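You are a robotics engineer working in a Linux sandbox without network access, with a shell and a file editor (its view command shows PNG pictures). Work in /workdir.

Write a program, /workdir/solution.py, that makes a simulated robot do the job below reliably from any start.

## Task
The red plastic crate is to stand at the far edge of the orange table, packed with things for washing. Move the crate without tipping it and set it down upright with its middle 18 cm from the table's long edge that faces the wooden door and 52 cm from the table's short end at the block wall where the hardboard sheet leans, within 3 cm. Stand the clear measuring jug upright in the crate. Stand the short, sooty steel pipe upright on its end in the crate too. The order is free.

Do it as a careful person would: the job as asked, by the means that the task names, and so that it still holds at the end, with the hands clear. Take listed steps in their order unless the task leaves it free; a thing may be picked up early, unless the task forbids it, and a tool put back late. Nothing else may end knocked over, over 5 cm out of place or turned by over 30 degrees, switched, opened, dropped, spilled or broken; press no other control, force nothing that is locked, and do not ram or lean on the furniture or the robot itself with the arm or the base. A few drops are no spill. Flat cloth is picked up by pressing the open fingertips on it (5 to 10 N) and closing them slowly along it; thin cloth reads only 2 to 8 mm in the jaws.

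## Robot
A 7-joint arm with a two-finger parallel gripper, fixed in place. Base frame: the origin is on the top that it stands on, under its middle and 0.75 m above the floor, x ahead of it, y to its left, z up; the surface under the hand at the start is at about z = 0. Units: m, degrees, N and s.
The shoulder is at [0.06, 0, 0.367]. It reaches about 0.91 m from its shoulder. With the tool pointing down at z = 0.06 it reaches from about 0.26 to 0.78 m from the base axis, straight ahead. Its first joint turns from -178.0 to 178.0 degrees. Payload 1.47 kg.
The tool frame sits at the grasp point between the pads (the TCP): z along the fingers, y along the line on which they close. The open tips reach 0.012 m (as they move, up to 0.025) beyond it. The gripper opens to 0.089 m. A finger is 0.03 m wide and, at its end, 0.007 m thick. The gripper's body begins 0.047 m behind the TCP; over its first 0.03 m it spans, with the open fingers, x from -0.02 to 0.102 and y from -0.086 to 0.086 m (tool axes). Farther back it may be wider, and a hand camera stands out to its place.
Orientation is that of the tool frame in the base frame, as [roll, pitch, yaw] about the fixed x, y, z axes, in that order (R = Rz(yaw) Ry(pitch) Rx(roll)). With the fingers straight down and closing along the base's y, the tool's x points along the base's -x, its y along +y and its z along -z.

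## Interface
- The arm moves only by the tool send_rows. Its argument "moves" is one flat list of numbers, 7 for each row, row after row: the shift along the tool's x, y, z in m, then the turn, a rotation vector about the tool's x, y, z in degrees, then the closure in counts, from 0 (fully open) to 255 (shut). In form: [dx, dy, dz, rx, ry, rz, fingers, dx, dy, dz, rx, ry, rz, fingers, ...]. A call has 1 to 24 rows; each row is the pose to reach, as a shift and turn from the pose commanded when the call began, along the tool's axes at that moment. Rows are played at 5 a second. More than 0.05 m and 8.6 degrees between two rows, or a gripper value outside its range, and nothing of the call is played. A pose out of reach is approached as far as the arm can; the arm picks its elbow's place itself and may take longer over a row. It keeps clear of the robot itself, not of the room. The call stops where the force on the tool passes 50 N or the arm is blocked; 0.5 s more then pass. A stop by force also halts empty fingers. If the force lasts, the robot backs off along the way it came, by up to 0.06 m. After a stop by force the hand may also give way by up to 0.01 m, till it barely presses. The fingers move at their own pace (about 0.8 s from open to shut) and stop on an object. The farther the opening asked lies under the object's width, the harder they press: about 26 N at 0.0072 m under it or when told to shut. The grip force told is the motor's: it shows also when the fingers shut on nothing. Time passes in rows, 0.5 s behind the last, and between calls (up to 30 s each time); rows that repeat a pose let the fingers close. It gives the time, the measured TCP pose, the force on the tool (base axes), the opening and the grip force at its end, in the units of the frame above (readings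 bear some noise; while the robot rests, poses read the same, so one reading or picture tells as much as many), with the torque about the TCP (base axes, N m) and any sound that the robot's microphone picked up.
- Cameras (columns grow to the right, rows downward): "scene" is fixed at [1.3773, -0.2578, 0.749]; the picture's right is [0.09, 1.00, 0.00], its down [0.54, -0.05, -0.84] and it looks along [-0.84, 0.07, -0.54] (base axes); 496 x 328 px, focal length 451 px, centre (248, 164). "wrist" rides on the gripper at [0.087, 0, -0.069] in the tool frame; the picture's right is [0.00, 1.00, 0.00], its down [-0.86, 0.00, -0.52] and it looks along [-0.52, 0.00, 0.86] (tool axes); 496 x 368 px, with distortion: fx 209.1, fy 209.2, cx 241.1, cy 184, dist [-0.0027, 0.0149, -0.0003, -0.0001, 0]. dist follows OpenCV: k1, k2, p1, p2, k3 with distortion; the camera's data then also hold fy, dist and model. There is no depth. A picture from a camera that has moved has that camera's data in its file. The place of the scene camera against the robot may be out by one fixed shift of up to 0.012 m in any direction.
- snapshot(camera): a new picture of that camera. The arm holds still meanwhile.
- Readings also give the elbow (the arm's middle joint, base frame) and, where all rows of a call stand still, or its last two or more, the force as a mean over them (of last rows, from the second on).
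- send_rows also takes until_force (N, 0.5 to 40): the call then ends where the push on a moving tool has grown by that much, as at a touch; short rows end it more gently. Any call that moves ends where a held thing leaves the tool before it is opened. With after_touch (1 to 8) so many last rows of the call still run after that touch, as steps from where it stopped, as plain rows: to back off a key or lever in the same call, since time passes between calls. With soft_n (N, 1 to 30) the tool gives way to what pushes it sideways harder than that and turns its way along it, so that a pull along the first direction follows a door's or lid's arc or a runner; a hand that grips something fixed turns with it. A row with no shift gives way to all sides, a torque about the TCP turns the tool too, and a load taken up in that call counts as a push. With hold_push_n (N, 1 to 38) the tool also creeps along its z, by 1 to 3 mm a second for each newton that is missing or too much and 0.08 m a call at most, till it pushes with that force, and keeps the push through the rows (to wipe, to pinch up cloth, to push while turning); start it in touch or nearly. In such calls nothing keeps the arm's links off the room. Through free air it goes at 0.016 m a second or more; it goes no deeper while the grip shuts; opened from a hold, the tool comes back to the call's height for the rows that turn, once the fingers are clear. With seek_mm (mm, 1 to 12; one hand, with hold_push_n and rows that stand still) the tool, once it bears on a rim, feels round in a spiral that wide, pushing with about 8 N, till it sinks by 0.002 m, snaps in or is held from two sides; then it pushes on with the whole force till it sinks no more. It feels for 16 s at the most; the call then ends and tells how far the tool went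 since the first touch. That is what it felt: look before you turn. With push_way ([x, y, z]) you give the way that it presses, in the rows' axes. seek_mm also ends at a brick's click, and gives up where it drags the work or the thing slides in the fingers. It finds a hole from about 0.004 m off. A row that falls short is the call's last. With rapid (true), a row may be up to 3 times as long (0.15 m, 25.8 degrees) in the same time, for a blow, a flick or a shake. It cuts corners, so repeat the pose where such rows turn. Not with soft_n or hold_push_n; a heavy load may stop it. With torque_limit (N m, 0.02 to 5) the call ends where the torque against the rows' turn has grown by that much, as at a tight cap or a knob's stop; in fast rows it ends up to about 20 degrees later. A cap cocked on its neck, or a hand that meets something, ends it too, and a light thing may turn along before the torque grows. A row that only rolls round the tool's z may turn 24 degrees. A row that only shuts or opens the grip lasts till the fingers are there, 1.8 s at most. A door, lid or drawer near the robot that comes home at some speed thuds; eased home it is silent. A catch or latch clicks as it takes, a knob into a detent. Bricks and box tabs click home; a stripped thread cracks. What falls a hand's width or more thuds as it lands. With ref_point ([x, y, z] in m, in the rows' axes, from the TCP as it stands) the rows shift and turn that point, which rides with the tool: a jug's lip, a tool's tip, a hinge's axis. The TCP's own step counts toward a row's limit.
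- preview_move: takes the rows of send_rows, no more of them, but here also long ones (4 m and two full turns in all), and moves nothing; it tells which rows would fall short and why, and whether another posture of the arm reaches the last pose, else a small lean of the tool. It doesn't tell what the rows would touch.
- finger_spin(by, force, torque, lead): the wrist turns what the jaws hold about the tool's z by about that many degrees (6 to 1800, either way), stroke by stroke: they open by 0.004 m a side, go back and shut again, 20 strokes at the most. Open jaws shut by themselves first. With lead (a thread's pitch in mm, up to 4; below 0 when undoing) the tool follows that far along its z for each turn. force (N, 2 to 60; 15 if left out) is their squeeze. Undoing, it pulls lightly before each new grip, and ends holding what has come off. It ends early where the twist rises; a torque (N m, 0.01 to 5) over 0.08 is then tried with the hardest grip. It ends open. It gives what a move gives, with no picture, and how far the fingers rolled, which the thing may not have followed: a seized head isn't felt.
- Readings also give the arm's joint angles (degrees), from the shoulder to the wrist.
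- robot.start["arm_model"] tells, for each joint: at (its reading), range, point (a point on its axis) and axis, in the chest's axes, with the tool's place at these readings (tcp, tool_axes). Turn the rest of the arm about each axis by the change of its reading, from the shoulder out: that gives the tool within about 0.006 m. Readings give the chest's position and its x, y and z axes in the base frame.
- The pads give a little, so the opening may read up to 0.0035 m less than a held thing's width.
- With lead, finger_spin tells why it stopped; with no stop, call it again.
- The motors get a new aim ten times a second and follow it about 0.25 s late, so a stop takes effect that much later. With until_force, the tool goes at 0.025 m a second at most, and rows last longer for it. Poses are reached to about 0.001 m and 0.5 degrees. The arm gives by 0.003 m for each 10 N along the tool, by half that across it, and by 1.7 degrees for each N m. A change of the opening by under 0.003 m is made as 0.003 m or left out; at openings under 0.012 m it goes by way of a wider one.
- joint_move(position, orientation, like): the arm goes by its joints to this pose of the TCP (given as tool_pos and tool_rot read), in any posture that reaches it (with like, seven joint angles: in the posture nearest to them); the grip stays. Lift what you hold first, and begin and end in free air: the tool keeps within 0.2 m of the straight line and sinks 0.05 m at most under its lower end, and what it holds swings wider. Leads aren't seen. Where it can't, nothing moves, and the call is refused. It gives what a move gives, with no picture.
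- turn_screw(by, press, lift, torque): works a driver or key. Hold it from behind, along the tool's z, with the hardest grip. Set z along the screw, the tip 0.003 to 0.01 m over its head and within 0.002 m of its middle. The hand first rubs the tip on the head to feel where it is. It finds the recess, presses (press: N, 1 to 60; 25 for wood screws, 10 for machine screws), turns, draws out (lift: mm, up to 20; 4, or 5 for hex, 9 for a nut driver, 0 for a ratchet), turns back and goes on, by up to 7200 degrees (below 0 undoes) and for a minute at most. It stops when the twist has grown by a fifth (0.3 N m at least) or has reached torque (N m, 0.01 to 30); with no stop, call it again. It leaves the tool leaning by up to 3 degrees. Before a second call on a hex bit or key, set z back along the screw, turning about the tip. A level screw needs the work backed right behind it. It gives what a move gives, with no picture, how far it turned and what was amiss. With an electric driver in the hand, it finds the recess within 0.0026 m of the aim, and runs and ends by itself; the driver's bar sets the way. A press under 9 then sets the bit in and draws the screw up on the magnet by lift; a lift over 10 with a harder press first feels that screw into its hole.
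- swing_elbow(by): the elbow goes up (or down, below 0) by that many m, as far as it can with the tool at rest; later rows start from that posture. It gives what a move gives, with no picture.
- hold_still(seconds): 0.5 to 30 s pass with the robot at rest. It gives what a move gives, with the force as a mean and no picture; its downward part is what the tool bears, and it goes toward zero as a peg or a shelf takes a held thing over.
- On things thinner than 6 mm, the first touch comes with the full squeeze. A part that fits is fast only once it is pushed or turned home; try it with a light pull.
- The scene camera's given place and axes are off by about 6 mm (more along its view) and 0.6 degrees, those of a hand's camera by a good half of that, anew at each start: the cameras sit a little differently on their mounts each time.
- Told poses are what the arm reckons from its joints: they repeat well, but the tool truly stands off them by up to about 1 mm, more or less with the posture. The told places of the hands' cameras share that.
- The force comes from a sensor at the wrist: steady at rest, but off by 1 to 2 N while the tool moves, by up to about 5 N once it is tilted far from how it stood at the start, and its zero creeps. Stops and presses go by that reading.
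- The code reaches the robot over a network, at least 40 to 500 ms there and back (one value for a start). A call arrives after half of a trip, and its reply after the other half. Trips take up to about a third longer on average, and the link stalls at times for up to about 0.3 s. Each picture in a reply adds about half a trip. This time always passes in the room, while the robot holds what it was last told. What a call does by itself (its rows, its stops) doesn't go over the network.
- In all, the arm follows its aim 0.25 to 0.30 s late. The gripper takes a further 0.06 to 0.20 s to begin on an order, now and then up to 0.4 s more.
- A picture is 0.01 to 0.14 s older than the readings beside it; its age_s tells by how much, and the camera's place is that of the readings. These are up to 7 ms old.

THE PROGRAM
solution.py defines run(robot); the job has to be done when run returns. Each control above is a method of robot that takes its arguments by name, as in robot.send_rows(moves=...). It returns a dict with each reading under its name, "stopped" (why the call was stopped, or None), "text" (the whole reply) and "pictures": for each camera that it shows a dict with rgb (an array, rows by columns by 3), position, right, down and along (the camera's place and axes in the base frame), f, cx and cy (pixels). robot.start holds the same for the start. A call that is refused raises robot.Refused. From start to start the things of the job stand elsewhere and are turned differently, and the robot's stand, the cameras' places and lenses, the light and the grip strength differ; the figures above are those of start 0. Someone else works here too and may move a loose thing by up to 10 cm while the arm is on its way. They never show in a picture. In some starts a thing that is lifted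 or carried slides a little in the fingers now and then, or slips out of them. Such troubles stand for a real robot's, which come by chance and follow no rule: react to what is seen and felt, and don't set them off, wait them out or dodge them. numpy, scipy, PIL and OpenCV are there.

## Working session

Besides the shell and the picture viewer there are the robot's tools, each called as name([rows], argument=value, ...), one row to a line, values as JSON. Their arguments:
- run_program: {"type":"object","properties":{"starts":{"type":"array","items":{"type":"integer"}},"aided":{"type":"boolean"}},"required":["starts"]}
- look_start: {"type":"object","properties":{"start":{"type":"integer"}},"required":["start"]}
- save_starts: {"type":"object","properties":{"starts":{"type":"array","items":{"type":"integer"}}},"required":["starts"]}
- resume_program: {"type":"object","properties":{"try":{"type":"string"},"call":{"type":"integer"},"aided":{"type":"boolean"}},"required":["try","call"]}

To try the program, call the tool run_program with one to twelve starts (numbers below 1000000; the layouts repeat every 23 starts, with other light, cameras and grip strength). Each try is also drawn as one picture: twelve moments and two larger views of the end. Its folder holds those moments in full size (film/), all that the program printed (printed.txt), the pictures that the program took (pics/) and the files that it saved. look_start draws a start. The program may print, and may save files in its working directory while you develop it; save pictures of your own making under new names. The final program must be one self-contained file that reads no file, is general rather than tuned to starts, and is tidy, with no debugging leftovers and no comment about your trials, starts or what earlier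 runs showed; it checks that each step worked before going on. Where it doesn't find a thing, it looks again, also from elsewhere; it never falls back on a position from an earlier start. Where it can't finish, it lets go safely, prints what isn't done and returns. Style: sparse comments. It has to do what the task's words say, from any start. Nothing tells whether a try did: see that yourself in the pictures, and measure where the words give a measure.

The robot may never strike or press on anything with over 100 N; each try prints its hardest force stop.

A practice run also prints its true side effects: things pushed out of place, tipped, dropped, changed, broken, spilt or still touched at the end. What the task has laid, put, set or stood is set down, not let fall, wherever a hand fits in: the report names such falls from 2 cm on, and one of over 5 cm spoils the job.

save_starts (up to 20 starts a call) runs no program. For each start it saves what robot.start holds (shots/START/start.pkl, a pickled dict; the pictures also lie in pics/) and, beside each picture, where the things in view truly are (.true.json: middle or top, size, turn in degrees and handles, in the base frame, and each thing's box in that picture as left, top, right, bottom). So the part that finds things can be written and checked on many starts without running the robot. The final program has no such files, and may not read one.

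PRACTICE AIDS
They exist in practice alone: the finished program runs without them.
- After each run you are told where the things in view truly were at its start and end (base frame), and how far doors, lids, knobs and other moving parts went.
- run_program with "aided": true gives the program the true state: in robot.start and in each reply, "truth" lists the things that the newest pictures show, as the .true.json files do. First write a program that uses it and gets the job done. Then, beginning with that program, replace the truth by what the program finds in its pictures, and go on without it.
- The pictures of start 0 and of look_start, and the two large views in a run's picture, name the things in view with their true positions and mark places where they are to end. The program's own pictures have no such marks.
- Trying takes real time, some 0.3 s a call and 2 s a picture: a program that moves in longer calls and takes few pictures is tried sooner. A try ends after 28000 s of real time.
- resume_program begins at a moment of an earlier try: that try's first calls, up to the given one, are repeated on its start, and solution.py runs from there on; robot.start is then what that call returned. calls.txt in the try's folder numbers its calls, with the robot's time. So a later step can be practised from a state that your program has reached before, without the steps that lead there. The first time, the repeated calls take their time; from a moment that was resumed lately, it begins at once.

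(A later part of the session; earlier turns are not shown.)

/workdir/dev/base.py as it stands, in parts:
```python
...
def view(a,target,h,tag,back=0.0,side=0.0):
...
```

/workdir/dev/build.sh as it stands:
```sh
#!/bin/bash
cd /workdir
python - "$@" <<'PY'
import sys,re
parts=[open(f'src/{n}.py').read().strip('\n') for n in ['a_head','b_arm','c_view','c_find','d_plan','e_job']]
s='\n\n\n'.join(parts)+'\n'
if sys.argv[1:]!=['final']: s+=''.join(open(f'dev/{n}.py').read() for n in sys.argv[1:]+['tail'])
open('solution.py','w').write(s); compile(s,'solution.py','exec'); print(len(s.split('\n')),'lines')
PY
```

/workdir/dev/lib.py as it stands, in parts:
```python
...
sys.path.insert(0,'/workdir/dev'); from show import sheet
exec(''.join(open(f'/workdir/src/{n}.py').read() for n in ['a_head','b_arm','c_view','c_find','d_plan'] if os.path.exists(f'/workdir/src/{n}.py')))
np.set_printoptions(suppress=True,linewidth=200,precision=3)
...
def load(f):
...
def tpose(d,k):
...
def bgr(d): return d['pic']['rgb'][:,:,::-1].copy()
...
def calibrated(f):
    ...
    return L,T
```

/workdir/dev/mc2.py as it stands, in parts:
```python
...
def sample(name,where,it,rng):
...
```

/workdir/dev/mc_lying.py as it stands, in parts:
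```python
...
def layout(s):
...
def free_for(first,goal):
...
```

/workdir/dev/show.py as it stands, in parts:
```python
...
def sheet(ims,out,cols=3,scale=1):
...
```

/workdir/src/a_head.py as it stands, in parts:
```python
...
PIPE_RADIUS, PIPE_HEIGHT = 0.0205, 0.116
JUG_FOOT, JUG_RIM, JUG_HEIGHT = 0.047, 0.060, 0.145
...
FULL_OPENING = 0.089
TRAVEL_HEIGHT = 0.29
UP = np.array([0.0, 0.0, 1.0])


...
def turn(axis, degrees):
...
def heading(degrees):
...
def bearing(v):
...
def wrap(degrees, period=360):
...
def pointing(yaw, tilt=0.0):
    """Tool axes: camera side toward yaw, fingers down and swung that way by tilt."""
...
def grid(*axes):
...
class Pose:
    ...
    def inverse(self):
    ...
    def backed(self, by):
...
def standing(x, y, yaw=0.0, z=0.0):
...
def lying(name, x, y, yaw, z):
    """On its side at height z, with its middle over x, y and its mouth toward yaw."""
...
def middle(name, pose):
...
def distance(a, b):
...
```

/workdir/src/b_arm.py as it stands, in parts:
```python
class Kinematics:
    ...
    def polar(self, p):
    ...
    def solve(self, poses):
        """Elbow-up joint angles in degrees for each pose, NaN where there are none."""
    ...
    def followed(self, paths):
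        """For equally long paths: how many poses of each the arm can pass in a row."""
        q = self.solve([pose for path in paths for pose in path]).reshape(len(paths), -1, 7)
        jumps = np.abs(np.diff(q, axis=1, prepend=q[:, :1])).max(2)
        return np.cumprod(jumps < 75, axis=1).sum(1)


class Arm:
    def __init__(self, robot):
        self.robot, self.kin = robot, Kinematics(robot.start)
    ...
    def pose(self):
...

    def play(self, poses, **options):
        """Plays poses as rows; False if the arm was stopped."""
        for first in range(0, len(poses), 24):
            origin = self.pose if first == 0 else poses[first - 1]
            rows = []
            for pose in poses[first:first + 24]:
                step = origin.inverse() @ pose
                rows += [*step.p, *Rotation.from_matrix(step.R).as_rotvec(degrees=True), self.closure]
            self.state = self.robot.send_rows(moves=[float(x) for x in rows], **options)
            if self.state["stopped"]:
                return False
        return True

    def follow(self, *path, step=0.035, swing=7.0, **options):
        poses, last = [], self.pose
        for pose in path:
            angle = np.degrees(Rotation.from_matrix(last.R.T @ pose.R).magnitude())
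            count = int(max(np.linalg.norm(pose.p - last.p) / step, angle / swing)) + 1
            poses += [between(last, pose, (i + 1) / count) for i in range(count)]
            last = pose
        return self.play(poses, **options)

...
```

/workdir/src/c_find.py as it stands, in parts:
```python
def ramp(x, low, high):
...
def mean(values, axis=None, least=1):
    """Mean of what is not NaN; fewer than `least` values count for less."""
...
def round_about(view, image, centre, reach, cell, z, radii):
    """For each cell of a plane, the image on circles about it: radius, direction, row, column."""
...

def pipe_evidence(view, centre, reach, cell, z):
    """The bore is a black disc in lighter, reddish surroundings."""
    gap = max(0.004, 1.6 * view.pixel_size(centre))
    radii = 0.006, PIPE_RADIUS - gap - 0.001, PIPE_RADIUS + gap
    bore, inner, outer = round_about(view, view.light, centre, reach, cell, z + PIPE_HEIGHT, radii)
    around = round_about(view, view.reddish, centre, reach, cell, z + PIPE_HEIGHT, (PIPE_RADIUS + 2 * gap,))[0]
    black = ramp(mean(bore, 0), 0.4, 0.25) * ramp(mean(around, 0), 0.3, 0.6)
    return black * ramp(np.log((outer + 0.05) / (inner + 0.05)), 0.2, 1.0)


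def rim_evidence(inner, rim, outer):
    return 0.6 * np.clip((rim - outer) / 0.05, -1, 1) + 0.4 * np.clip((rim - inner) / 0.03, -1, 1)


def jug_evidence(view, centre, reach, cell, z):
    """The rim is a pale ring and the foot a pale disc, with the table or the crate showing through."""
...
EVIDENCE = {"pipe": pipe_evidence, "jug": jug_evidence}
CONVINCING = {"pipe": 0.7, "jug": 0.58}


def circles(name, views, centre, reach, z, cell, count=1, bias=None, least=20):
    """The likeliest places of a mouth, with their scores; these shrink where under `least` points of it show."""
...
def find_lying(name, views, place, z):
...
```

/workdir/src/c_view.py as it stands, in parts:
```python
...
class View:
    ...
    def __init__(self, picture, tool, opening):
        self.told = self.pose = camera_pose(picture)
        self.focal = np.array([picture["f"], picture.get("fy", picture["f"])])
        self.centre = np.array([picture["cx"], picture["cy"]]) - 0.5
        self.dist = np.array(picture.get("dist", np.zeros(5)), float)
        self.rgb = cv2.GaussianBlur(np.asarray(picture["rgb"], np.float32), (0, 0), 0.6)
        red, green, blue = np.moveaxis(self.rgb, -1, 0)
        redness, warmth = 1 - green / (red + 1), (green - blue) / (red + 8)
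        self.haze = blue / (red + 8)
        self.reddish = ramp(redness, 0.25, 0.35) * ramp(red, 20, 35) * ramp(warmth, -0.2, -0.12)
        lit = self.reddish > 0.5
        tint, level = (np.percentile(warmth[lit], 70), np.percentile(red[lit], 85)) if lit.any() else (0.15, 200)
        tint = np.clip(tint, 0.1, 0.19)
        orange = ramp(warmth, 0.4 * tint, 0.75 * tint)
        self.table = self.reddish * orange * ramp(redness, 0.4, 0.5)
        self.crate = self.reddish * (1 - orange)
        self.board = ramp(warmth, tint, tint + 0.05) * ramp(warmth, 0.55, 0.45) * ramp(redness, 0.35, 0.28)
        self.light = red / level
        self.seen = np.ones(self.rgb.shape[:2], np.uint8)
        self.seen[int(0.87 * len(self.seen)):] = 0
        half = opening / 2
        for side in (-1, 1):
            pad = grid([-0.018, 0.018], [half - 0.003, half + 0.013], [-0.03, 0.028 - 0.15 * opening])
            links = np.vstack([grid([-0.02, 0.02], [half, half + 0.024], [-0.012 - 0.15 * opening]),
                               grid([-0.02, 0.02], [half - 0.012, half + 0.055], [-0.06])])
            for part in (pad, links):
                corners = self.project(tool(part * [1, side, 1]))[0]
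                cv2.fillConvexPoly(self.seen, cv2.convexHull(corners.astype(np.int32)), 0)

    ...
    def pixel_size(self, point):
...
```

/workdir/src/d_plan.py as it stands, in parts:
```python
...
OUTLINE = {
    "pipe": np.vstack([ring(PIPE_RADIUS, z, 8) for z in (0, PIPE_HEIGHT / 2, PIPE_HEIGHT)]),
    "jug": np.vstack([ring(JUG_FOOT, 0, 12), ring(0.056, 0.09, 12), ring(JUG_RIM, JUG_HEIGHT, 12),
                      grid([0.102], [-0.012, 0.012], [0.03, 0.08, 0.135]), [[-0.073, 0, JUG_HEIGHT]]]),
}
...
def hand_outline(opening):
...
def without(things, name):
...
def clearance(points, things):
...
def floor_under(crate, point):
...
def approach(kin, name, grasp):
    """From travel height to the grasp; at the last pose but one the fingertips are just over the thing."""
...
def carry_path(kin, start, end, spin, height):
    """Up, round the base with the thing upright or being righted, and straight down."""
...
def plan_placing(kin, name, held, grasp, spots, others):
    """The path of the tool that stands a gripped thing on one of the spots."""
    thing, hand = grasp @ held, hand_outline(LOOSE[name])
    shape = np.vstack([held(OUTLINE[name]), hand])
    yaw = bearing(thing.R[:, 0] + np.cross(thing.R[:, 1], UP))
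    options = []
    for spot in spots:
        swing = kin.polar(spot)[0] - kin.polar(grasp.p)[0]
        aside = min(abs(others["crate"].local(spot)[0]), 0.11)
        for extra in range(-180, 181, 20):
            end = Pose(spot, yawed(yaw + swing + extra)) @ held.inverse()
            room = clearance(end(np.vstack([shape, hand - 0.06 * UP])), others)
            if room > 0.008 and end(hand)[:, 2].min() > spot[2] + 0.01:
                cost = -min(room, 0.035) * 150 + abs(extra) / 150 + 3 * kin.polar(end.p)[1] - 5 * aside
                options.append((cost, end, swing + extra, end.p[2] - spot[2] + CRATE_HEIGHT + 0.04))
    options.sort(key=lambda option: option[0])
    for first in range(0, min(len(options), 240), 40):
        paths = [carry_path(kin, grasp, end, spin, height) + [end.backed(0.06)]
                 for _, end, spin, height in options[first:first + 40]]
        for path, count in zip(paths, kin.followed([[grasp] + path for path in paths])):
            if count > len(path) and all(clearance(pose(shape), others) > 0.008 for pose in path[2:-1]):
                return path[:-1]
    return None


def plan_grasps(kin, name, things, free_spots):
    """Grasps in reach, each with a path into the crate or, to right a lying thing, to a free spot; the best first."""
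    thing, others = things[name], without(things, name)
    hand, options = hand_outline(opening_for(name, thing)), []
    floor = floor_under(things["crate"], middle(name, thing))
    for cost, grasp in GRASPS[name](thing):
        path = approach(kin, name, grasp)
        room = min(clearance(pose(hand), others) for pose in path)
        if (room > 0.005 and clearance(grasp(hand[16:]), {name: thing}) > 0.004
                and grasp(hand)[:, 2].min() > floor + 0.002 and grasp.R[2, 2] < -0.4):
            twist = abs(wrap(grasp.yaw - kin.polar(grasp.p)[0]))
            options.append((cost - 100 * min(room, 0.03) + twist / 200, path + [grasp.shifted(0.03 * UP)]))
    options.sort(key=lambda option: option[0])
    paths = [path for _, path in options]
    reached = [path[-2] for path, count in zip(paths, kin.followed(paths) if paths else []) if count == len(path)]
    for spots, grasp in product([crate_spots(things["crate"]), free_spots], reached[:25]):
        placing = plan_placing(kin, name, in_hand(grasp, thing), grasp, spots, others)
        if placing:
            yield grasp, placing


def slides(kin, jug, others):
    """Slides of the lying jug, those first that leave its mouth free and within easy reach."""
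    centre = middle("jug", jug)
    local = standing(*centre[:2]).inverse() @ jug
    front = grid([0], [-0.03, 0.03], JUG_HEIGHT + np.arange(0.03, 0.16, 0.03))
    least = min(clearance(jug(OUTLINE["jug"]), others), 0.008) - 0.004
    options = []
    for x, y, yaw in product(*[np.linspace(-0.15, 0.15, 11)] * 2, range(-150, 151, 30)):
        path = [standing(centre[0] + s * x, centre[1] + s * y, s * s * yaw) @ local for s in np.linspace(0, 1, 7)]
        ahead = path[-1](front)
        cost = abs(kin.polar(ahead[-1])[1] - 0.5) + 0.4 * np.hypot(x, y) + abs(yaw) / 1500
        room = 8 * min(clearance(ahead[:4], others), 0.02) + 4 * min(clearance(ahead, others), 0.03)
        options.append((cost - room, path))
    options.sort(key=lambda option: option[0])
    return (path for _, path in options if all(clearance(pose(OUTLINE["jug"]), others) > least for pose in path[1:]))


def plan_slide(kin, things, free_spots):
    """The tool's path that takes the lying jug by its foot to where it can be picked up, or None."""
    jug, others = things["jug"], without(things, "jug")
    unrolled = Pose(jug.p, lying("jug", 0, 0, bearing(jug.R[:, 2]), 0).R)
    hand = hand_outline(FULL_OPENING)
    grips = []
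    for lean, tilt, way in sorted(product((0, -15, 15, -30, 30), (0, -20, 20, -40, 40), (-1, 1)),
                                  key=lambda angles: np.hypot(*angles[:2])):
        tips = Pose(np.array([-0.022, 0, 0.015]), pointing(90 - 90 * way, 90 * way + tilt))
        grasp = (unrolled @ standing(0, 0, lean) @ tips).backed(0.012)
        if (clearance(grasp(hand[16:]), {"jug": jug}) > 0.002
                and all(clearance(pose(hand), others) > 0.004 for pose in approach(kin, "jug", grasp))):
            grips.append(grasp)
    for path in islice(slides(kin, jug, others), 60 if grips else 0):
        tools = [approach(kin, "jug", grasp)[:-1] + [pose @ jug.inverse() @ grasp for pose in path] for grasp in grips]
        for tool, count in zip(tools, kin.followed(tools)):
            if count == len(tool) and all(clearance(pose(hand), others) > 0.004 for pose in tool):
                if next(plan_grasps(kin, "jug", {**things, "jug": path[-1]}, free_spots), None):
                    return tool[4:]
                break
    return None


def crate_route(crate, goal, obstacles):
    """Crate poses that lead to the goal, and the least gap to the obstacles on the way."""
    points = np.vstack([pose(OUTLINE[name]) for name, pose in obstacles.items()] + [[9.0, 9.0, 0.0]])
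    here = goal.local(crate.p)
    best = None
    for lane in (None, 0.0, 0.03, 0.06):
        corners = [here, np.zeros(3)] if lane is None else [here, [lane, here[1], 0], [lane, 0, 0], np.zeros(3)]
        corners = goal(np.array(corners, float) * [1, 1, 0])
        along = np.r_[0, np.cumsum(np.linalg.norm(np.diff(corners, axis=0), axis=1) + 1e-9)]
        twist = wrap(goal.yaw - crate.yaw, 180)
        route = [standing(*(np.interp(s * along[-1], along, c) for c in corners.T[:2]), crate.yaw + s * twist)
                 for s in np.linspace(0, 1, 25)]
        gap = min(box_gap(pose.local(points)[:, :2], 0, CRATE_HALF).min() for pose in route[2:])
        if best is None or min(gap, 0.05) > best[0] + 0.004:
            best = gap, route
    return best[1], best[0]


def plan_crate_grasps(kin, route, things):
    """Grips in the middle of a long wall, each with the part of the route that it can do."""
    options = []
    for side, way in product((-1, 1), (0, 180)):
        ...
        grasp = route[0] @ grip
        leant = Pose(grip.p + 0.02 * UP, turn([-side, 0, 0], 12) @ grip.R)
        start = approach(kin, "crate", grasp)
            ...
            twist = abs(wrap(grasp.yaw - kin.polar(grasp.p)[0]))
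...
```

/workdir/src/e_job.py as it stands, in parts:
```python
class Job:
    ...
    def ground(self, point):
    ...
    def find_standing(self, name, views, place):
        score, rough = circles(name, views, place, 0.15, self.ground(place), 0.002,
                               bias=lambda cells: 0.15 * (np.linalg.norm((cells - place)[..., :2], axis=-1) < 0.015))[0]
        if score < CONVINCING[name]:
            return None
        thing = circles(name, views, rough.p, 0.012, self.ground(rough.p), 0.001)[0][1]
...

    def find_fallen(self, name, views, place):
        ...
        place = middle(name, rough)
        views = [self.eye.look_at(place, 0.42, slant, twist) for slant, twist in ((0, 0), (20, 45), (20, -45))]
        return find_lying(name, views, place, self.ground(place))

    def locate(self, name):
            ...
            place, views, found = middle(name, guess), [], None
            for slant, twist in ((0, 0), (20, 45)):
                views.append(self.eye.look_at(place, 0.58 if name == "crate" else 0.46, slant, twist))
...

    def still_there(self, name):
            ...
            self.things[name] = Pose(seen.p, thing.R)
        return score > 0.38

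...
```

```bash
cd /workdir; python - <<'E'
s=open('src/c_find.py').read()
old=s[s.index('def pipe_evidence'):s.index('def rim_evidence')]
new='''def pipe_evidence(view, centre, reach, cell, z):
    """The mouth is a dark disc with a colourless rim, in lighter, reddish surroundings."""
    def rings(image, *radii):
        return round_about(view, image, centre, reach, cell, z + PIPE_HEIGHT, radii)

    gap = max(0.004, 1.6 * view.pixel_size(centre))
    bore, outer = rings(view.light, PIPE_RADIUS - gap - 0.001, PIPE_RADIUS + gap)
    rim, beyond = rings(view.colour, PIPE_RADIUS - 0.0015, PIPE_RADIUS + gap)
    darker = ramp(np.log((outer + 0.05) / (bore + 0.05)), 0.2, 1.0)
    greyer = ramp(np.log((beyond + 0.03) / (rim + 0.03)), 0.2, 0.8)
    around = mean(rings(view.reddish, PIPE_RADIUS + 2 * gap)[0], 0)
    return (darker + greyer) / 2 * ramp(mean(bore, 0), 0.55, 0.4) * ramp(around, 0.3, 0.6)


'''
open('src/c_find.py','w').write(s.replace(old,new))
s=open('src/c_view.py').read()
s=s.replace("        self.light = red / level\n","        self.light, self.colour = red / level, np.maximum(red - green, 0) / level\n")
open('src/c_view.py','w').write(s)
E
cat > dev/pair_bench.py <<'E'
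exec(open('dev/lib.py').read())
import collections
S=collections.defaultdict(list)
def add(key,tag,n,V,c,tp,z):
    if tp is not None:
        t=circles(n,V,tp.p,0.008,z,0.002)[0][0]
        f=circles(n,V,c,0.15,z,0.002,bias=lambda cells:-9.0*(np.linalg.norm((cells-tp.p)[...,:2],axis=-1)<0.03))[0][0]
    else: t,f=np.nan,circles(n,V,c,0.15,z,0.002)[0][0]
    S[n,key,len(V)].append((t,f,tag))
for f in sorted(sum((glob.glob(a+'/log.pkl') for a in sys.argv[1:]),[])):
    L,T=calibrated(f); done=[]
    for i,d in enumerate(L[1:-1],1):
        if not d['tag'].startswith('look_at<locate:') or 'crate' in d['tag'].split('<')[1]: continue
        n=d['tag'].split('<')[1].split(':')[1]
        if L[i-1]['tag']==d['tag']: continue
        v=d['v']; ax=v.pose.R[:,2]; c=v.pose.p-ax*(v.pose.p[2]-0.065)/ax[2]
        if any(m==n and np.linalg.norm(c-q)<0.03 for m,q in done): continue
        done.append((n,c))
        t=d['T'][n]
        if not t: continue
        tp=tpose(d,n); z=floor_under(tpose(d,'crate'),c)
        true=t.get('tilt',0)<5 and np.linalg.norm((tp.p-c)[:2])<0.14
        key='false' if not true else 'crate' if tp.p[2]>0.005 else 'table'
        if true: z=tp.p[2]
        add(key,f[5:-8]+f'#{i}',n,[v],c,tp if true else None,z)
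        if L[i+1]['tag']==d['tag']: add(key,f[5:-8]+f'#{i}',n,[v,L[i+1]['v']],c,tp if true else None,z)
for k in sorted(S):
    a=np.array([x[:2] for x in S[k]]); tags=[x[2] for x in S[k]]
    print(k,len(a),'true',np.percentile(a[:,0],[0,5,25,50]).round(2),tags[np.nan_to_num(a[:,0]).argmin()],'false',np.percentile(a[:,1],[50,95,100]).round(2),tags[a[:,1].argmax()])
E
timeout 570 python dev/pair_bench.py 'runs/01[789]*' 'runs/02*'
```

```text
('jug', 'crate', 1) 31 true [0.53 0.58 0.7  0.74] 024_start249#25 false [0.36 0.41 0.42] 017_start214#47
('jug', 'false', 1) 35 true [nan nan nan nan] 017_start210#30 false [0.34 0.42 0.44] 020_start216#31
('jug', 'false', 2) 35 true [nan nan nan nan] 017_start210#30 false [0.29 0.35 0.36] 022_start210#52
('jug', 'table', 1) 35 true [0.84 0.88 0.9  0.92] 024_start243#13 false [0.3  0.33 0.36] 023_start231#13
('pipe', 'crate', 1) 7 true [0.72 0.72 0.78 0.84] 024_start249#33 false [0.26 0.37 0.38] 019_start212#168
('pipe', 'crate', 2) 2 true [0.68 0.68 0.69 0.69] 024_start246#44 false [0.21 0.21 0.21] 024_start246#44
('pipe', 'false', 1) 1 true [nan nan nan nan] 024_start249#50 false [0.52 0.52 0.52] 024_start249#50
('pipe', 'table', 1) 38 true [0.66 0.79 0.86 0.89] 024_start250#14 false [0.29 0.48 0.52] 023_start235#14
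```

```bash
cd /workdir; cat > dev/still_bench.py <<'E'
exec(open('dev/lib.py').read())
import collections
S=collections.defaultdict(list)
for f in sorted(sum((glob.glob(a+'/log.pkl') for a in sys.argv[1:]),[])):
    L,T=calibrated(f); k=0
    for i,d in enumerate(L[1:],1):
        if not d['tag'].startswith('still_there:') or 'crate' in d['tag'].split('<')[0]: continue
        k=k+1 if L[i-1]['tag']==d['tag'] else 0
        n=d['tag'].split('<')[0].split(':')[1]; tp=tpose(d,n); v=d['v']
        if np.linalg.norm((tp.p-d['p'])[:2])>0.2 or d['T'][n].get('tilt',0)>5: continue
        s,p=circles(n,[v],tp.p,0.01,0,0.001,least=12)[0]
        fs=[circles(n,[v],tp.p+r*heading(a),0.01,0,0.001,least=12)[0][0] for r in(0.03,0.06) for a in (0,120,240)]
        S[n,k].append((s,distance(p,tp)*1000,max(fs),f[5:-8]+f'#{i}'))
for k in sorted(S):
    a=np.array([x[:3] for x in S[k]]); tags=[x[3] for x in S[k]]
    print(k,len(a),'true',np.percentile(a[:,0],[0,5,25,50]).round(2),tags[a[:,0].argmin()],'err',np.percentile(a[:,1],[50,100]).round(1),'false',np.percentile(a[:,2],[50,95,100]).round(2),tags[a[:,2].argmax()])
E
timeout 570 python dev/still_bench.py 'runs/02[34]*' 'runs/01[34]*'
```

```text
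('jug', 0) 56 true [0.6  0.61 0.68 0.76] 013_start55#31 err [1.4 3.6] false [0.24 0.32 0.37] 024_start243#20
('jug', 1) 56 true [0.44 0.57 0.66 0.74] 023_start230#27 err [1.4 4. ] false [0.27 0.34 0.38] 024_start252#21
('jug', 2) 52 true [0.36 0.47 0.56 0.66] 013_start55#33 err [1.4 3.6] false [0.28 0.36 0.41] 013_start49#28
('jug', 3) 23 true [0.32 0.37 0.46 0.54] 013_start46#35 err [2.2 9.8] false [0.31 0.37 0.41] 013_start47#41
('pipe', 0) 41 true [0.86 0.97 0.99 1.  ] 023_start237#31 err [2.  4.5] false [0.15 0.26 0.29] 023_start233#27
('pipe', 1) 41 true [0.82 0.96 1.   1.  ] 023_start237#32 err [2. 5.] false [0.24 0.38 0.4 ] 014_start85#20
('pipe', 2) 41 true [0.73 0.93 1.   1.  ] 023_start237#33 err [2.2 5.8] false [0.26 0.39 0.41] 014_start85#21
('pipe', 3) 18 true [0.16 0.24 0.62 0.86] 014_start80#22 err [ 5.  14.1] false [0.41 0.68 0.7 ] 014_start47#22
```

```bash
cd /workdir; cat > solution.py <<'E'
import numpy as np
from scipy.spatial.transform import Rotation
def run(robot):
    s=robot.start; print(s['text'])
    for k in range(2):
        R=Rotation.from_euler('xyz',s['tool_rot'],degrees=True).as_matrix()
        rows=[]
        for i in range(13): rows+=[*(R.T@[0,0,-0.025*(i+1)/13]),0,0,0,255]
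        if k==0: print(robot.preview_move(moves=[float(x) for x in rows])['text'])
        s=robot.send_rows(moves=[float(x) for x in rows],until_force=6)
        print(s['stopped'],'|',s['text'], list(s))
E
```

```text
(no output)
```

resume_program(try="024_start248", call=49, aided=true)

```text
start 248: the program ran to its end; ended at 108 s after 3 calls; force stops 0; side effects: crate is still touched; picture: runs/025_start248/film.png
truly, at the start (base frame, m): plastic crate middle [0.445, -0.066, 0.085], turned 90.0 degrees; bare back strip top [0.43, 0.0, 0.0], turned 0.0 degrees; measuring jug middle [0.735, -0.409, 0.073], turned -167.0 degrees; crate top [0.445, -0.066, 0.012], turned 90.0 degrees; steel pipe mould middle [0.474, -0.4, 0.058], turned -43.0 degrees
truly, at the end (base frame, m): plastic crate middle [0.583, -0.06, 0.085], turned 90.0 degrees; bare back strip top [0.43, 0.0, 0.0], turned 0.0 degrees; measuring jug middle [0.735, -0.409, 0.073], turned -167.0 degrees; crate top [0.583, -0.06, 0.012], turned 90.0 degrees; steel pipe mould middle [0.474, -0.4, 0.058], turned -43.0 degrees; low brown carton middle [1.125, -0.083, 0.048], turned 0.0 degrees
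t: 103.4
tool_pos: [0.7218, -0.057, 0.1404]
tool_rot: [166.6, -0.1, -90.1]
contact_force: [-0.1, 0.0, -10.1]
mean force: [-0.16, 0.05, -10.2]
wrist_torque: [0.01, -1.5, 0.0]
opening: 0.0163
finger_force: 27.6
joint angles: [0.2, 80.6, -32.1, 18.5, 29.5, 96.8, 80.6]
elbow: [0.3561, -0.0271, 0.371]
chest position: [0.0002, -0.0001, 0.3671]
chest axes: [[1.0, 0.0, -0.0002], [0.0, 1.0, 0.0], [0.0002, 0.0, 1.0]]
would fall short: row 1, 2, 3 (row 1: the arm is stretched; short by 0.004 m and 1.0 degrees; another posture of the arm reaches the last pose)
None | t: 104.9
tool_pos: [0.7218, -0.057, 0.1404]
tool_rot: [166.6, -0.1, -90.1]
contact_force: [-0.2, 0.0, -10.1]
wrist_torque: [0.01, -1.51, 0.0]
opening: 0.0163
finger_force: 27.8
joint angles: [0.2, 80.6, -32.1, 18.5, 29.5, 96.8, 80.6]
elbow: [0.3561, -0.0271, 0.371]
out of reach, approached as far as the arm can: row 1 (row 1: the arm is stretched; short by 0.004 m and 1.0 degrees)
joints allow a turn about the tool's z of: [90.0, -260.0]
chest position: [0.0002, -0.0001, 0.3671]
chest axes: [[1.0, 0.0, -0.0002], [0.0, 1.0, 0.0], [0.0002, 0.0, 1.0]] ['stopped', 'text', 't', 'tool_pos', 'tool_rot', 'contact_force', 'wrist_torque', 'opening', 'finger_force', 'joint angles', 'elbow', 'out of reach, approached as far as the arm can', "joints allow a turn about the tool's z of", 'chest position', 'chest axes', 'truth', 'pictures']
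stopped in row 11: the force on the tool changed by as much as was asked; the commanded pose now lies on the row's line, as far along as the tool got | t: 108.1
tool_pos: [0.7269, -0.0587, 0.127]
tool_rot: [167.5, 0.0, -90.1]
contact_force: [-0.6, 0.4, -8.8]
wrist_torque: [0.09, -1.15, 0.03]
opening: 0.0163
finger_force: 27.5
joint angles: [-0.4, 79.5, -23.0, 22.1, 21.0, 92.4, 81.3]
elbow: [0.3571, -0.0221, 0.3729]
joints allow a turn about the tool's z of: [100.0, -260.0]
chest position: [0.0002, -0.0001, 0.3671]
chest axes: [[1.0, 0.0, -0.0002], [0.0, 1.0, 0.0], [0.0002, 0.0, 1.0]]
stopped in row 11: the force on the tool changed by as much as was asked; the commanded pose now lies on the row's line, as far along as the tool got ['stopped', 'text', 't', 'tool_pos', 'tool_rot', 'contact_force', 'wrist_torque', 'opening', 'finger_force', 'joint angles', 'elbow', "joints allow a turn about the tool's z of", 'chest position', 'chest axes', 'stopped in row 11', 'truth', 'pictures']
```

```bash
cd /workdir; python - <<'E'
def sub(f,*pairs):
    s=open(f'src/{f}.py').read()
    for a,b in pairs:
        assert a in s,(f,a); s=s.replace(a,b)
    open(f'src/{f}.py','w').write(s)
s=open('src/b_arm.py').read()
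old=s[s.index('    def play(self'):s.index('    def follow(self')]
sub('b_arm',(old,'''    def play(self, poses, **options):
        """Plays poses as rows, going on past one that is just out of reach; False if the arm did not get through."""
        origin = self.pose
        while poses:
            batch, rows = poses[:24], []
            for pose in batch:
                step = origin.inverse() @ pose
                rows += [*step.p, *Rotation.from_matrix(step.R).as_rotvec(degrees=True), self.closure]
            self.state = self.robot.send_rows(moves=[float(x) for x in rows], **options)
            if self.state["stopped"]:
                return False
            origin, played = batch[-1], len(batch)
            if "out of reach" in self.state["text"]:
                gaps = [np.linalg.norm(pose.p - self.pose.p) for pose in batch]
                if min(gaps) > 0.01:
                    return False
                origin, played = self.pose, np.argmin(gaps) + 1
            poses = poses[played:]
        return True

'''))
sub('d_plan',('turn([-side, 0, 0], 12)','turn([-side, 0, 0], 17)'))
sub('c_find',('CONVINCING = {"pipe": 0.7, "jug": 0.58}\n','''# Least scores: for a find in one view, in several, and for seeing it again from close by.
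CONVINCING = {"pipe": (0.72, 0.5, 0.55), "jug": (0.55, 0.45, 0.38)}
'''))
sub('e_job',
('''        score, rough = circles(name, views, place, 0.15, self.ground(place), 0.002,
                               bias=lambda cells: 0.15 * (np.linalg.norm((cells - place)[..., :2], axis=-1) < 0.015))[0]
        if score < CONVINCING[name]:
''','''        score, rough = circles(name, views, place, 0.15, self.ground(place), 0.002)[0]
        if score < CONVINCING[name][len(views) > 1]:
'''),
('return score > 0.38','return score > CONVINCING[name][2]'),
('for slant, twist in ((0, 0), (20, 45)):','for slant, twist in VIEWPOINTS:'),
('for slant, twist in ((0, 0), (20, 45), (20, -45))]','for slant, twist in VIEWPOINTS]'))
sub('a_head',('TRAVEL_HEIGHT = 0.29\n','TRAVEL_HEIGHT = 0.29\nVIEWPOINTS = (0, 0), (20, 45), (20, -45)\n'))
E
cat > /tmp/s.py <<'E'
exec(open('dev/lib.py').read())
L,T=calibrated('runs/024_start245/log.pkl')
idx=[i for i,d in enumerate(L) if 'find_fallen' in d['tag']][:3]
V=[L[i]['v'] for i in idx]; t=L[idx[-1]]['T']['jug']; print(t)
p=find_lying('jug',V,np.array(t['centre']),0); print(p.p,p.R,middle('jug',p))
pickle.dump((p.p,p.R),open('/tmp/jug245.pkl','wb'))
sheet([bgr(L[i]) for i in idx],'/tmp/sheet.png',3,1.0)
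E
python /tmp/s.py; cat dev/mc_lying.py; cat dev/mc2.py
```

```text
{'name': 'measuring jug', 'centre': [0.798, -0.459, 0.048], 'size': [0.173, 0.12, 0.145], 'yaw': -139.0, 'tilt': 86, 'foot_top_z': [-0.049, 0.146], 'handles': [[0.749, -0.511, 0.013]]}
[ 0.765 -0.395  0.047] [[-0.651  0.397  0.647]
 [-0.609  0.234 -0.757]
 [-0.452 -0.887  0.089]] [ 0.812 -0.45   0.053]
import sys,json,pickle,time,collections
exec(''.join(open(f'src/{n}.py').read() for n in ['a_head','b_arm','d_plan']))
def layout(s):
    d=pickle.load(open(f'shots/{s}/start.pkl','rb')); T={}
    for cam in ['scene','wrist']:
        for t in json.load(open(f'shots/{s}/pics/000_{cam}.true.json'))['things']: T[t['name']]=t
    g=lambda n:standing(*T[n]['centre'][:2],T[n]['yaw'])
    things=dict(crate=g('plastic crate'),jug=g('measuring jug')@standing(-0.0145,0),pipe=g('steel pipe mould'))
    st=T['bare back strip']; goal=standing(*st['top'][:2],st['yaw'])@standing(0.33,-0.04,90)
    return Kinematics(d),things,goal
def free_for(first,goal):
    return np.vstack([first['crate'](grid([-0.12,0,0.12],[-0.07,0.07],[0])),first['jug'].p,first['pipe'].p])
if __name__=='__main__':
  name,where,N=sys.argv[1],sys.argv[2],int(sys.argv[3]); rng=np.random.default_rng(1); C=collections.Counter(); tt=[]
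  for it in range(N):
    kin,first,goal=layout(it%23); things=dict(first,crate=goal)
    if name=='pipe': things['jug']=goal@standing(rng.choice([-0.1,0.1]),-0.0,rng.uniform(0,360),CRATE_FLOOR)
    for _ in range(3000):
        if where=='crate': p=goal([*(rng.uniform(-1,1,2)*CRATE_INNER),CRATE_FLOOR])
        else:
            s=rng.uniform(0,1); p=first[name].p*(1-s)+goal.p*s+[*rng.normal(0,0.07,2),0]
            t=goal.local(p)
            if ground(goal,p) or t[1]<-0.13 or kin.polar(p)[1]<0.27: continue
        th=lying(name,*p[:2],rng.uniform(0,360),p[2])
        if name=='jug': th=th@standing(0,0,rng.choice([-65,65]))
        if clearance(th(OUTLINE[name]),without(things,name))>0: break
    things[name]=th; t0=time.time()
    r=next(plan_grasps(kin,name,things,free_for(first,goal)),None); tt.append(time.time()-t0)
    if r is None: key='none'
    else:
        g,path=r; key=('crate' if ground(goal,path[-1].p) else 'table')+' %d'%round(np.degrees(np.arccos(-path[-1].R[2,2]))/10)
    C[key]+=1
  print(name,where,sorted(C.items()),'time',np.round(np.percentile(tt,[50,100]),1))
exec(open('dev/mc_lying.py').read().split("if __name__")[0])
def sample(name,where,it,rng):
    kin,first,goal=layout(it%23); things=dict(first,crate=goal)
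    if name=='pipe': things['jug']=goal@standing(rng.choice([-0.1,0.1]),-0.0,rng.uniform(0,360),CRATE_FLOOR)
    for _ in range(3000):
        if where=='crate': p=goal([*(rng.uniform(-1,1,2)*CRATE_INNER),CRATE_FLOOR])
        else:
            s=rng.uniform(0,1); p=first[name].p*(1-s)+goal.p*s+[*rng.normal(0,0.07,2),0]
            t=goal.local(p)
            if ground(goal,p) or t[1]<-0.13 or kin.polar(p)[1]<0.27: continue
        th=lying(name,*p[:2],rng.uniform(0,360),p[2])
        if name=='jug': th=th@standing(0,0,rng.choice([-65,65]))
        if clearance(th(OUTLINE[name]),without(things,name))>0: break
    things[name]=th
    return kin,first,goal,things
if __name__=='__main__':
  name,where,N=sys.argv[1],sys.argv[2],int(sys.argv[3]); rng=np.random.default_rng(1)
  for it in range(N):
    kin,first,goal,things=sample(name,where,it,rng); thing=things[name]; others=without(things,name); hand=hand_outline(opening_for(name,thing))
    G=[g for _,g in GRASPS[name](thing)]; n=[len(G)]; gr=CRATE_FLOOR*(where=='crate')
    for f in (lambda g:g.R[2,2]<-0.4, lambda g:g(hand)[:,2].min()>gr+0.002, lambda g:clearance(g(hand[16:]),{name:thing})>0.004, lambda g:clearance(g(hand),others)>0.005, lambda g:min(clearance(p(hand),others) for p in approach(kin,name,g))>0.005, lambda g:np.isfinite(kin.solve([g])[0,0]), lambda g:kin.followed([approach(kin,name,g)])[0]==5):
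        G=[g for g in G if f(g)]; n.append(len(G))
    r=next(plan_grasps(kin,name,things,free_for(first,goal)),None)
    az,rad=kin.polar(middle(name,thing))
    print(it,n,'r %.2f mouth %.0f'%(rad,wrap(bearing(thing.R[:,2])-az)),'OK' if r else '-')
```

View /tmp/sheet.png

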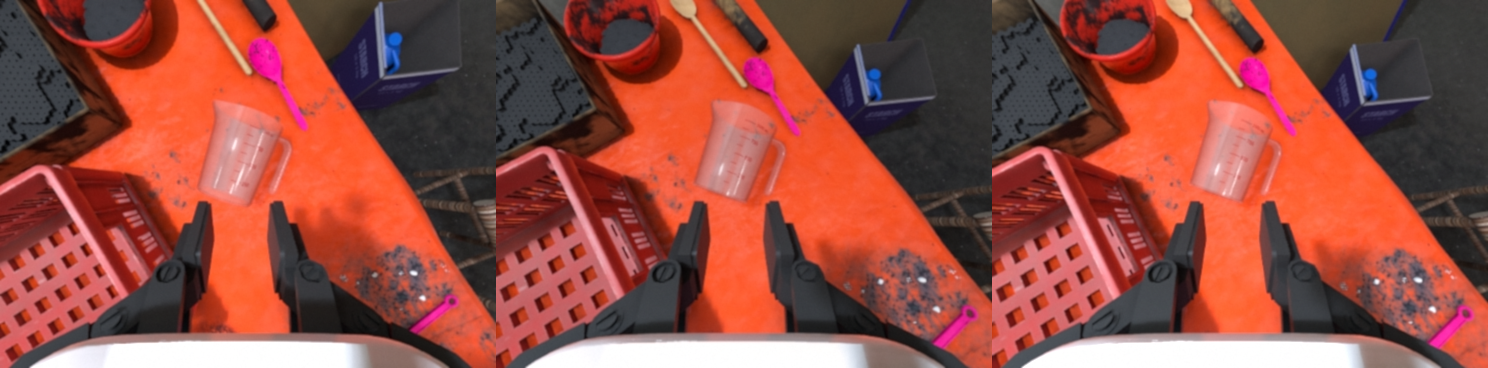

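```bash
cd /workdir; sed -i 's/\bground(goal/floor_under(goal/g' dev/mc*.py; cat dev/mc3.py; sed -i 's/(0, -20, 20, -40, 40), (-1, 1)),/(0, -20, 20, -40, 40, -55, 55), (-1, 1)),/' src/d_plan.py; cat > /tmp/s.py <<'E'
exec(open('dev/mc_lying.py').read().split("if __name__")[0])
kin,first,goal=layout(245%23); things=dict(first,crate=goal,jug=Pose(*pickle.load(open('/tmp/jug245.pkl','rb'))))
t=time.time(); p=plan_slide(kin,things,free_for(first,goal)); print(time.time()-t)
if p: print([(x.p.round(3),round(np.degrees(np.arccos(-x.R[2,2])))) for x in p])
E
timeout 300 python /tmp/s.py
```

```text
exec(open('dev/mc2.py').read().split("\nif __name__")[0])
rng=np.random.default_rng(2); C=collections.Counter(); tt=[]
for it in range(46):
    kin,first,goal,things=sample('jug',sys.argv[1],it,rng); th=things['jug']; F=free_for(first,goal)
    a=next(plan_grasps(kin,'jug',things,F),None) is not None; t0=time.time()
    b=a or plan_slide(kin,things,F) is not None; tt.append(time.time()-t0)
    C[(a,b)]+=1; az,r=kin.polar(middle('jug',th))
    if not b: print(it%23,'r%.2f %.0f'%(r,wrap(bearing(th.R[:,2])-az)),goal.local(middle('jug',th))[:2].round(2),'%.1fs'%tt[-1],end='; ')
print(sys.argv[1],C,max(tt))
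6.352726221084595
```

```bash
cd /workdir; cat > /tmp/s.py <<'E'
exec(open('dev/mc_lying.py').read().split("if __name__")[0])
kin,first,goal=layout(245%23); things=dict(first,crate=goal,jug=Pose(*pickle.load(open('/tmp/jug245.pkl','rb'))))
jug,others=things['jug'],without(things,'jug'); hand=hand_outline(FULL_OPENING)
unrolled = Pose(jug.p, lying("jug", 0, 0, bearing(jug.R[:, 2]), 0).R)
print(kin.polar(jug.p),bearing(jug.R[:,2]))
for lean,tilt,way in product((0,-15,15),(0,-20,20,-40,40,-55,55,-65,65),(-1,1)):
    tips = Pose(np.array([-0.022, 0, 0.015]), pointing(90 - 90 * way, 90 * way + tilt))
    g = (unrolled @ standing(0, 0, lean) @ tips).backed(0.012)
    A=approach(kin,'jug',g); q=kin.solve(A)
    if np.isfinite(q[:,0]).any() and lean==0 or np.isfinite(q[-1,0]): print(lean,tilt,way,g.p.round(3),g.R[:,2].round(2),'self %.3f oth %.3f low %.3f'%(clearance(g(hand[16:]),{'jug':jug}),min(clearance(p(hand),others) for p in A),g(hand)[:,2].min()),np.isfinite(q[:,0])*1,q[-1].round())
E
timeout 300 python /tmp/s.py
```

```text
(np.float64(-29.284046024228523), 0.8077260616222982) -49.50000000000004
0 0 -1 [ 0.772 -0.404  0.082] [ 0.06 -0.07 -1.  ] self 0.021 oth 0.064 low 0.059 [1 0 0 0 0] [nan nan nan nan nan nan nan]
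0 0 1 [ 0.772 -0.404  0.082] [ 0.06 -0.07 -1.  ] self 0.021 oth 0.087 low 0.059 [1 0 0 0 0] [nan nan nan nan nan nan nan]
0 -20 -1 [ 0.77  -0.401  0.081] [ 0.28 -0.32 -0.91] self 0.024 oth 0.028 low 0.055 [1 1 1 1 0] [nan nan nan nan nan nan nan]
0 20 1 [ 0.77  -0.401  0.081] [ 0.28 -0.32 -0.91] self 0.024 oth 0.053 low 0.055 [1 1 1 1 0] [nan nan nan nan nan nan nan]
0 -40 -1 [ 0.768 -0.398  0.079] [ 0.46 -0.54 -0.71] self 0.021 oth -0.009 low 0.040 [1 1 1 1 1] [ -30.   74.    0.   56.  -63.   16. -104.]
0 40 1 [ 0.768 -0.398  0.079] [ 0.46 -0.54 -0.71] self 0.021 oth 0.013 low 0.053 [1 1 1 1 1] [-30.  74.   0.  56. -63.  16.  76.]
0 -55 -1 [ 0.766 -0.397  0.076] [ 0.56 -0.66 -0.5 ] self 0.025 oth -0.008 low 0.011 [1 1 0 0 1] [ -29.   74.    0.   56. -114.   20.  -54.]
0 55 1 [ 0.766 -0.397  0.076] [ 0.56 -0.66 -0.5 ] self 0.025 oth -0.008 low 0.052 [1 1 0 0 1] [ -29.   74.    0.   56. -114.   20.  126.]
-15 -40 -1 [ 0.774 -0.393  0.078] [ 0.31 -0.67 -0.68] self 0.021 oth -0.005 low 0.033 [1 1 1 1 1] [ -25.   79.    0.   46.  -63.   32. -112.]
-15 40 1 [ 0.774 -0.393  0.078] [ 0.31 -0.67 -0.68] self 0.021 oth -0.002 low 0.039 [1 1 1 1 1] [-25.  79.   0.  46. -63.  32.  68.]
-15 -55 -1 [ 0.772 -0.392  0.075] [ 0.45 -0.75 -0.48] self 0.025 oth -0.009 low 0.006 [1 1 1 1 1] [ -25.   76.    0.   54. -101.   30.  -77.]
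-15 55 1 [ 0.772 -0.392  0.075] [ 0.45 -0.75 -0.48] self 0.025 oth -0.009 low 0.039 [1 1 1 1 1] [ -25.   76.    0.   54. -101.   30.  103.]
15 20 1 [ 0.763 -0.407  0.08 ] [ 0.46 -0.16 -0.87] self 0.024 oth 0.081 low 0.041 [1 1 1 1 1] [-31.  77.  -0.  45.  11.  29.  12.]
15 55 1 [ 0.761 -0.402  0.075] [ 0.67 -0.56 -0.48] self 0.025 oth -0.007 low 0.039 [0 1 1 1 1] [-22.  83.  -0.  59.  36. -26.  -8.]
15 65 1 [ 0.76  -0.401  0.073] [ 0.69 -0.64 -0.33] self 0.030 oth -0.009 low 0.039 [0 0 1 1 1] [-21.  93.  -0.  46.  38. -35.  -9.]
```

```bash
cd /workdir; python - <<'E'
s=open('src/d_plan.py').read()
old=s[s.index('def slides('):s.index('def crate_route(')]
new='''def foot_grasps(kin, jug, others):
    """Grasps in reach in which the open jaws straddle the upper part of the lying jug's foot."""
    unrolled = Pose(jug.p, lying("jug", 0, 0, bearing(jug.R[:, 2]), 0).R)
    hand, paths = hand_outline(FULL_OPENING), []
    for lean, tilt, way in sorted(product(range(-30, 31, 15), (0, -20, 20, -40, 40, -52, 52), (-1, 1)),
                                  key=lambda angles: np.hypot(*angles[:2])):
        tips = Pose(np.array([-0.022, 0, 0.015]), pointing(90 - 90 * way, 90 * way + tilt))
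        path = approach(kin, "jug", (unrolled @ standing(0, 0, lean) @ tips).backed(0.012))
        if (clearance(path[-1](hand[16:]), {"jug": jug}) > 0.002
                and all(clearance(pose(hand), others) > 0.004 for pose in path)):
            paths.append(path)
    return [path[-1] for path in kin.passable(paths)]


def slides(kin, jug, others):
    """Where the lying jug can be slid to and the tool's path; first those that leave its mouth free and near."""
    centre, hand = middle("jug", jug), hand_outline(FULL_OPENING)
    local = standing(*centre[:2]).inverse() @ jug
    front = grid([0], [-0.03, 0.03], JUG_HEIGHT + np.arange(0.03, 0.16, 0.03))
    least = min(clearance(jug(OUTLINE["jug"]), others), 0.008) - 0.004
    grips, options = [jug.inverse() @ grasp for grasp in foot_grasps(kin, jug, others)[:6]], []
    for x, y, yaw in product(*[np.linspace(-0.15, 0.15, 11)] * 2, range(-150, 151, 30)):
        path = [standing(centre[0] + s * x, centre[1] + s * y, s * s * yaw) @ local for s in np.linspace(0, 1, 7)]
        ahead = path[-1](front)
        cost = abs(kin.polar(ahead[-1])[1] - 0.5) + 0.4 * np.hypot(x, y) + abs(yaw) / 1500
        room = 8 * min(clearance(ahead[:4], others), 0.02) + 4 * min(clearance(ahead, others), 0.03)
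        options.append((cost - room, path))
    for _, path in sorted(options, key=lambda option: option[0]):
        if np.allclose(path[-1].p, jug.p):
            return
        if all(clearance(pose(OUTLINE["jug"]), others) > least for pose in path[1:]):
            tools = [[pose @ grip for pose in path] for grip in grips]
            tools = [tool for tool in tools if all(clearance(pose(hand), others) > 0.004 for pose in tool)]
            for tool in kin.passable(tools)[:1]:
                yield path[-1], tool


def plan_slide(kin, things, free_spots):
    """The tool's path that slides the lying jug to where it can be picked up, else to a better place, or None."""
    nearer = None
    for end, tool in islice(slides(kin, things["jug"], without(things, "jug")), 15):
        if next(plan_grasps(kin, "jug", {**things, "jug": end}, free_spots), None):
            return tool
        nearer = nearer or tool
    return nearer


'''
s=s.replace(old,new)
a='''    paths = [path for _, path in options]
    reached = [path[-2] for path, count in zip(paths, kin.followed(paths) if paths else []) if count == len(path)]
'''
assert a in s
s=s.replace(a,'''    reached = [path[-2] for path in kin.passable([path for _, path in options])]
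''')
a=s[s.index('        paths = [carry_path(kin, grasp, end, spin'):s.index('    return None\n\n\ndef plan_grasps')]
s=s.replace(a,'''        paths = [[grasp, *carry_path(kin, grasp, end, spin, height), end.backed(0.06)]
                 for _, end, spin, height in options[first:first + 40]]
        for path in kin.passable(paths):
            if all(clearance(pose(shape), others) > 0.008 for pose in path[3:-1]):
                return path[1:-1]
''')
open('src/d_plan.py','w').write(s)
s=open('src/b_arm.py').read()
s=s.replace('''        return np.cumprod(jumps < 75, axis=1).sum(1)
''','''        return np.cumprod(jumps < 75, axis=1).sum(1)

    def passable(self, paths):
        return [path for path, count in zip(paths, self.followed(paths) if paths else []) if count == len(path)]
''')
open('src/b_arm.py','w').write(s)
E
cat > dev/mc4.py <<'E'
exec(open('dev/mc2.py').read().split("\nif __name__")[0])
def solve(kin,things,F):
    for k in range(4):
        if next(plan_grasps(kin,'jug',things,F),None): return k
        tool=plan_slide(kin,things,F)
        if not tool: return -1-k
        things=dict(things,jug=tool[-1]@tool[0].inverse()@things['jug'])
    return -9
if __name__=='__main__':
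  kin,first,goal=layout(245%23); t=time.time()
  print('245',solve(kin,dict(first,crate=goal,jug=Pose(*pickle.load(open('/tmp/jug245.pkl','rb')))),free_for(first,goal)),time.time()-t)
  rng=np.random.default_rng(2); C=collections.Counter(); tt=[]
  for it in range(46):
    kin,first,goal,things=sample('jug',sys.argv[1],it,rng); th=things['jug']; t0=time.time()
    k=solve(kin,things,free_for(first,goal)); tt.append(time.time()-t0); C[k]+=1; az,r=kin.polar(middle('jug',th))
    if k<0: print(it%23,k,'r%.2f %.0f'%(r,wrap(bearing(th.R[:,2])-az)),goal.local(middle('jug',th))[:2].round(2),'%.1fs'%tt[-1],flush=True)
  print(sys.argv[1],C,max(tt))
E
(timeout 560 python dev/mc4.py table > /tmp/t.txt 2>&1 &) ; timeout 560 python dev/mc4.py crate; sleep 5; cat /tmp/t.txt
```

```text
245 2 16.013495922088623
1 -1 r0.67 -6 [-0.03  0.03] 1.1s
9 -1 r0.67 9 [0.05 0.05] 1.0s
13 -2 r0.76 -13 [ 0.12 -0.04] 5.7s
16 -2 r0.60 118 [ 0.08 -0.01] 2.2s
21 -1 r0.58 -60 [0.06 0.02] 0.9s
0 -1 r0.70 176 [-0.03  0.  ] 0.9s
1 -1 r0.70 167 [-0.1   0.02] 0.8s
3 -1 r0.69 -11 [0.1  0.03] 1.0s
4 -1 r0.70 -176 [-0.05  0.  ] 0.8s
12 -1 r0.62 175 [-0.05 -0.01] 1.3s
13 -1 r0.70 65 [0.04 0.02] 1.1s
21 -1 r0.50 -178 [0.  0.1] 0.7s
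crate Counter({0: 21, 1: 13, -1: 10, -2: 2}) 5.659346580505371
245 2 17.213372707366943
1 -1 r0.76 -179 [-0.32  0.04] 0.7s
18 -1 r0.90 123 [-0.4  -0.09] 1.1s
0 -1 r0.65 -0 [-0.25  0.12] 0.9s
1 -1 r0.75 -17 [-0.35  0.06] 1.0s
9 -1 r0.80 -88 [-0.32  0.03] 0.9s
```

```bash
cd /workdir; sleep 45; cat /tmp/t.txt; cat >> dev/resume.py <<'E'
_survey=Job.survey
def _remember(self):
    p=self.arm.pose.p; _survey(self)
    self.things[RESUMED]=standing(p[0],p[1]); self.free_spots=[]
    for t in self.arm.robot.start.get('truth') or []: pass
    self.free_spots=list((self.goal@standing(0,0.3))(grid([-0.12,0,0.12],[-0.02,0.07],[0])))
RESUMED='jug'
Job.survey=_remember
E
dev/build.sh resume; python - <<'E'
exec(open('/workdir/dev/mc_lying.py').read().split("if __name__")[0].replace("src/","/workdir/src/").replace("shots/","/workdir/shots/"))
for s in (15,3,7,8):
    kin,first,goal=layout(s); print(goal.p,goal.yaw,(goal@standing(0,0.3)).p,first['crate'].p)
E
```

```text
245 2 17.213372707366943
1 -1 r0.76 -179 [-0.32  0.04] 0.7s
18 -1 r0.90 123 [-0.4  -0.09] 1.1s
0 -1 r0.65 -0 [-0.25  0.12] 0.9s
1 -1 r0.75 -17 [-0.35  0.06] 1.0s
9 -1 r0.80 -88 [-0.32  0.03] 0.9s
table Counter({0: 22, 1: 19, -1: 5}) 8.64516806602478
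1260 lines
[ 0.76 -0.04  0.  ] 90.0 [ 0.46 -0.04  0.  ] [ 0.572 -0.044  0.   ]
[ 0.50906097 -0.56562951  0.        ] 45.00000000000001 [ 0.29692893 -0.35349747  0.        ] [ 0.32  -0.379  0.   ]
[ 0.56 -0.16  0.  ] 0.0 [0.56 0.14 0.  ] [0.586 0.212 0.   ]
[ 0.28337049 -0.50906097  0.        ] -45.0 [ 0.49550253 -0.29692893  0.        ] [ 0.648 -0.095  0.   ]
```

resume_program(try="024_start245", call=72, aided=true)

```text
start 245: the program ran to its end; ended at 510 s after 166 calls; force stops 0; side effects: none; picture: runs/026_start245/film.png
truly, at the start (base frame, m): plastic crate middle [0.572, -0.044, 0.085], turned 90.0 degrees; bare back strip top [0.43, 0.0, 0.0], turned 0.0 degrees; measuring jug middle [0.725, -0.413, 0.073], turned -140.0 degrees; crate top [0.572, -0.044, 0.012], turned 90.0 degrees; steel pipe mould middle [0.494, -0.41, 0.058], turned -176.0 degrees
truly, at the end (base frame, m): plastic crate middle [0.764, -0.048, 0.085], turned 90.0 degrees; bare back strip top [0.43, 0.0, 0.0], turned 0.0 degrees; measuring jug middle [0.786, -0.129, 0.085], turned -148.0 degrees; crate top [0.764, -0.048, 0.012], turned 90.0 degrees; steel pipe mould middle [0.74, 0.025, 0.07], turned -154.0 degrees
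Setback: the jug did not get into the crate
```

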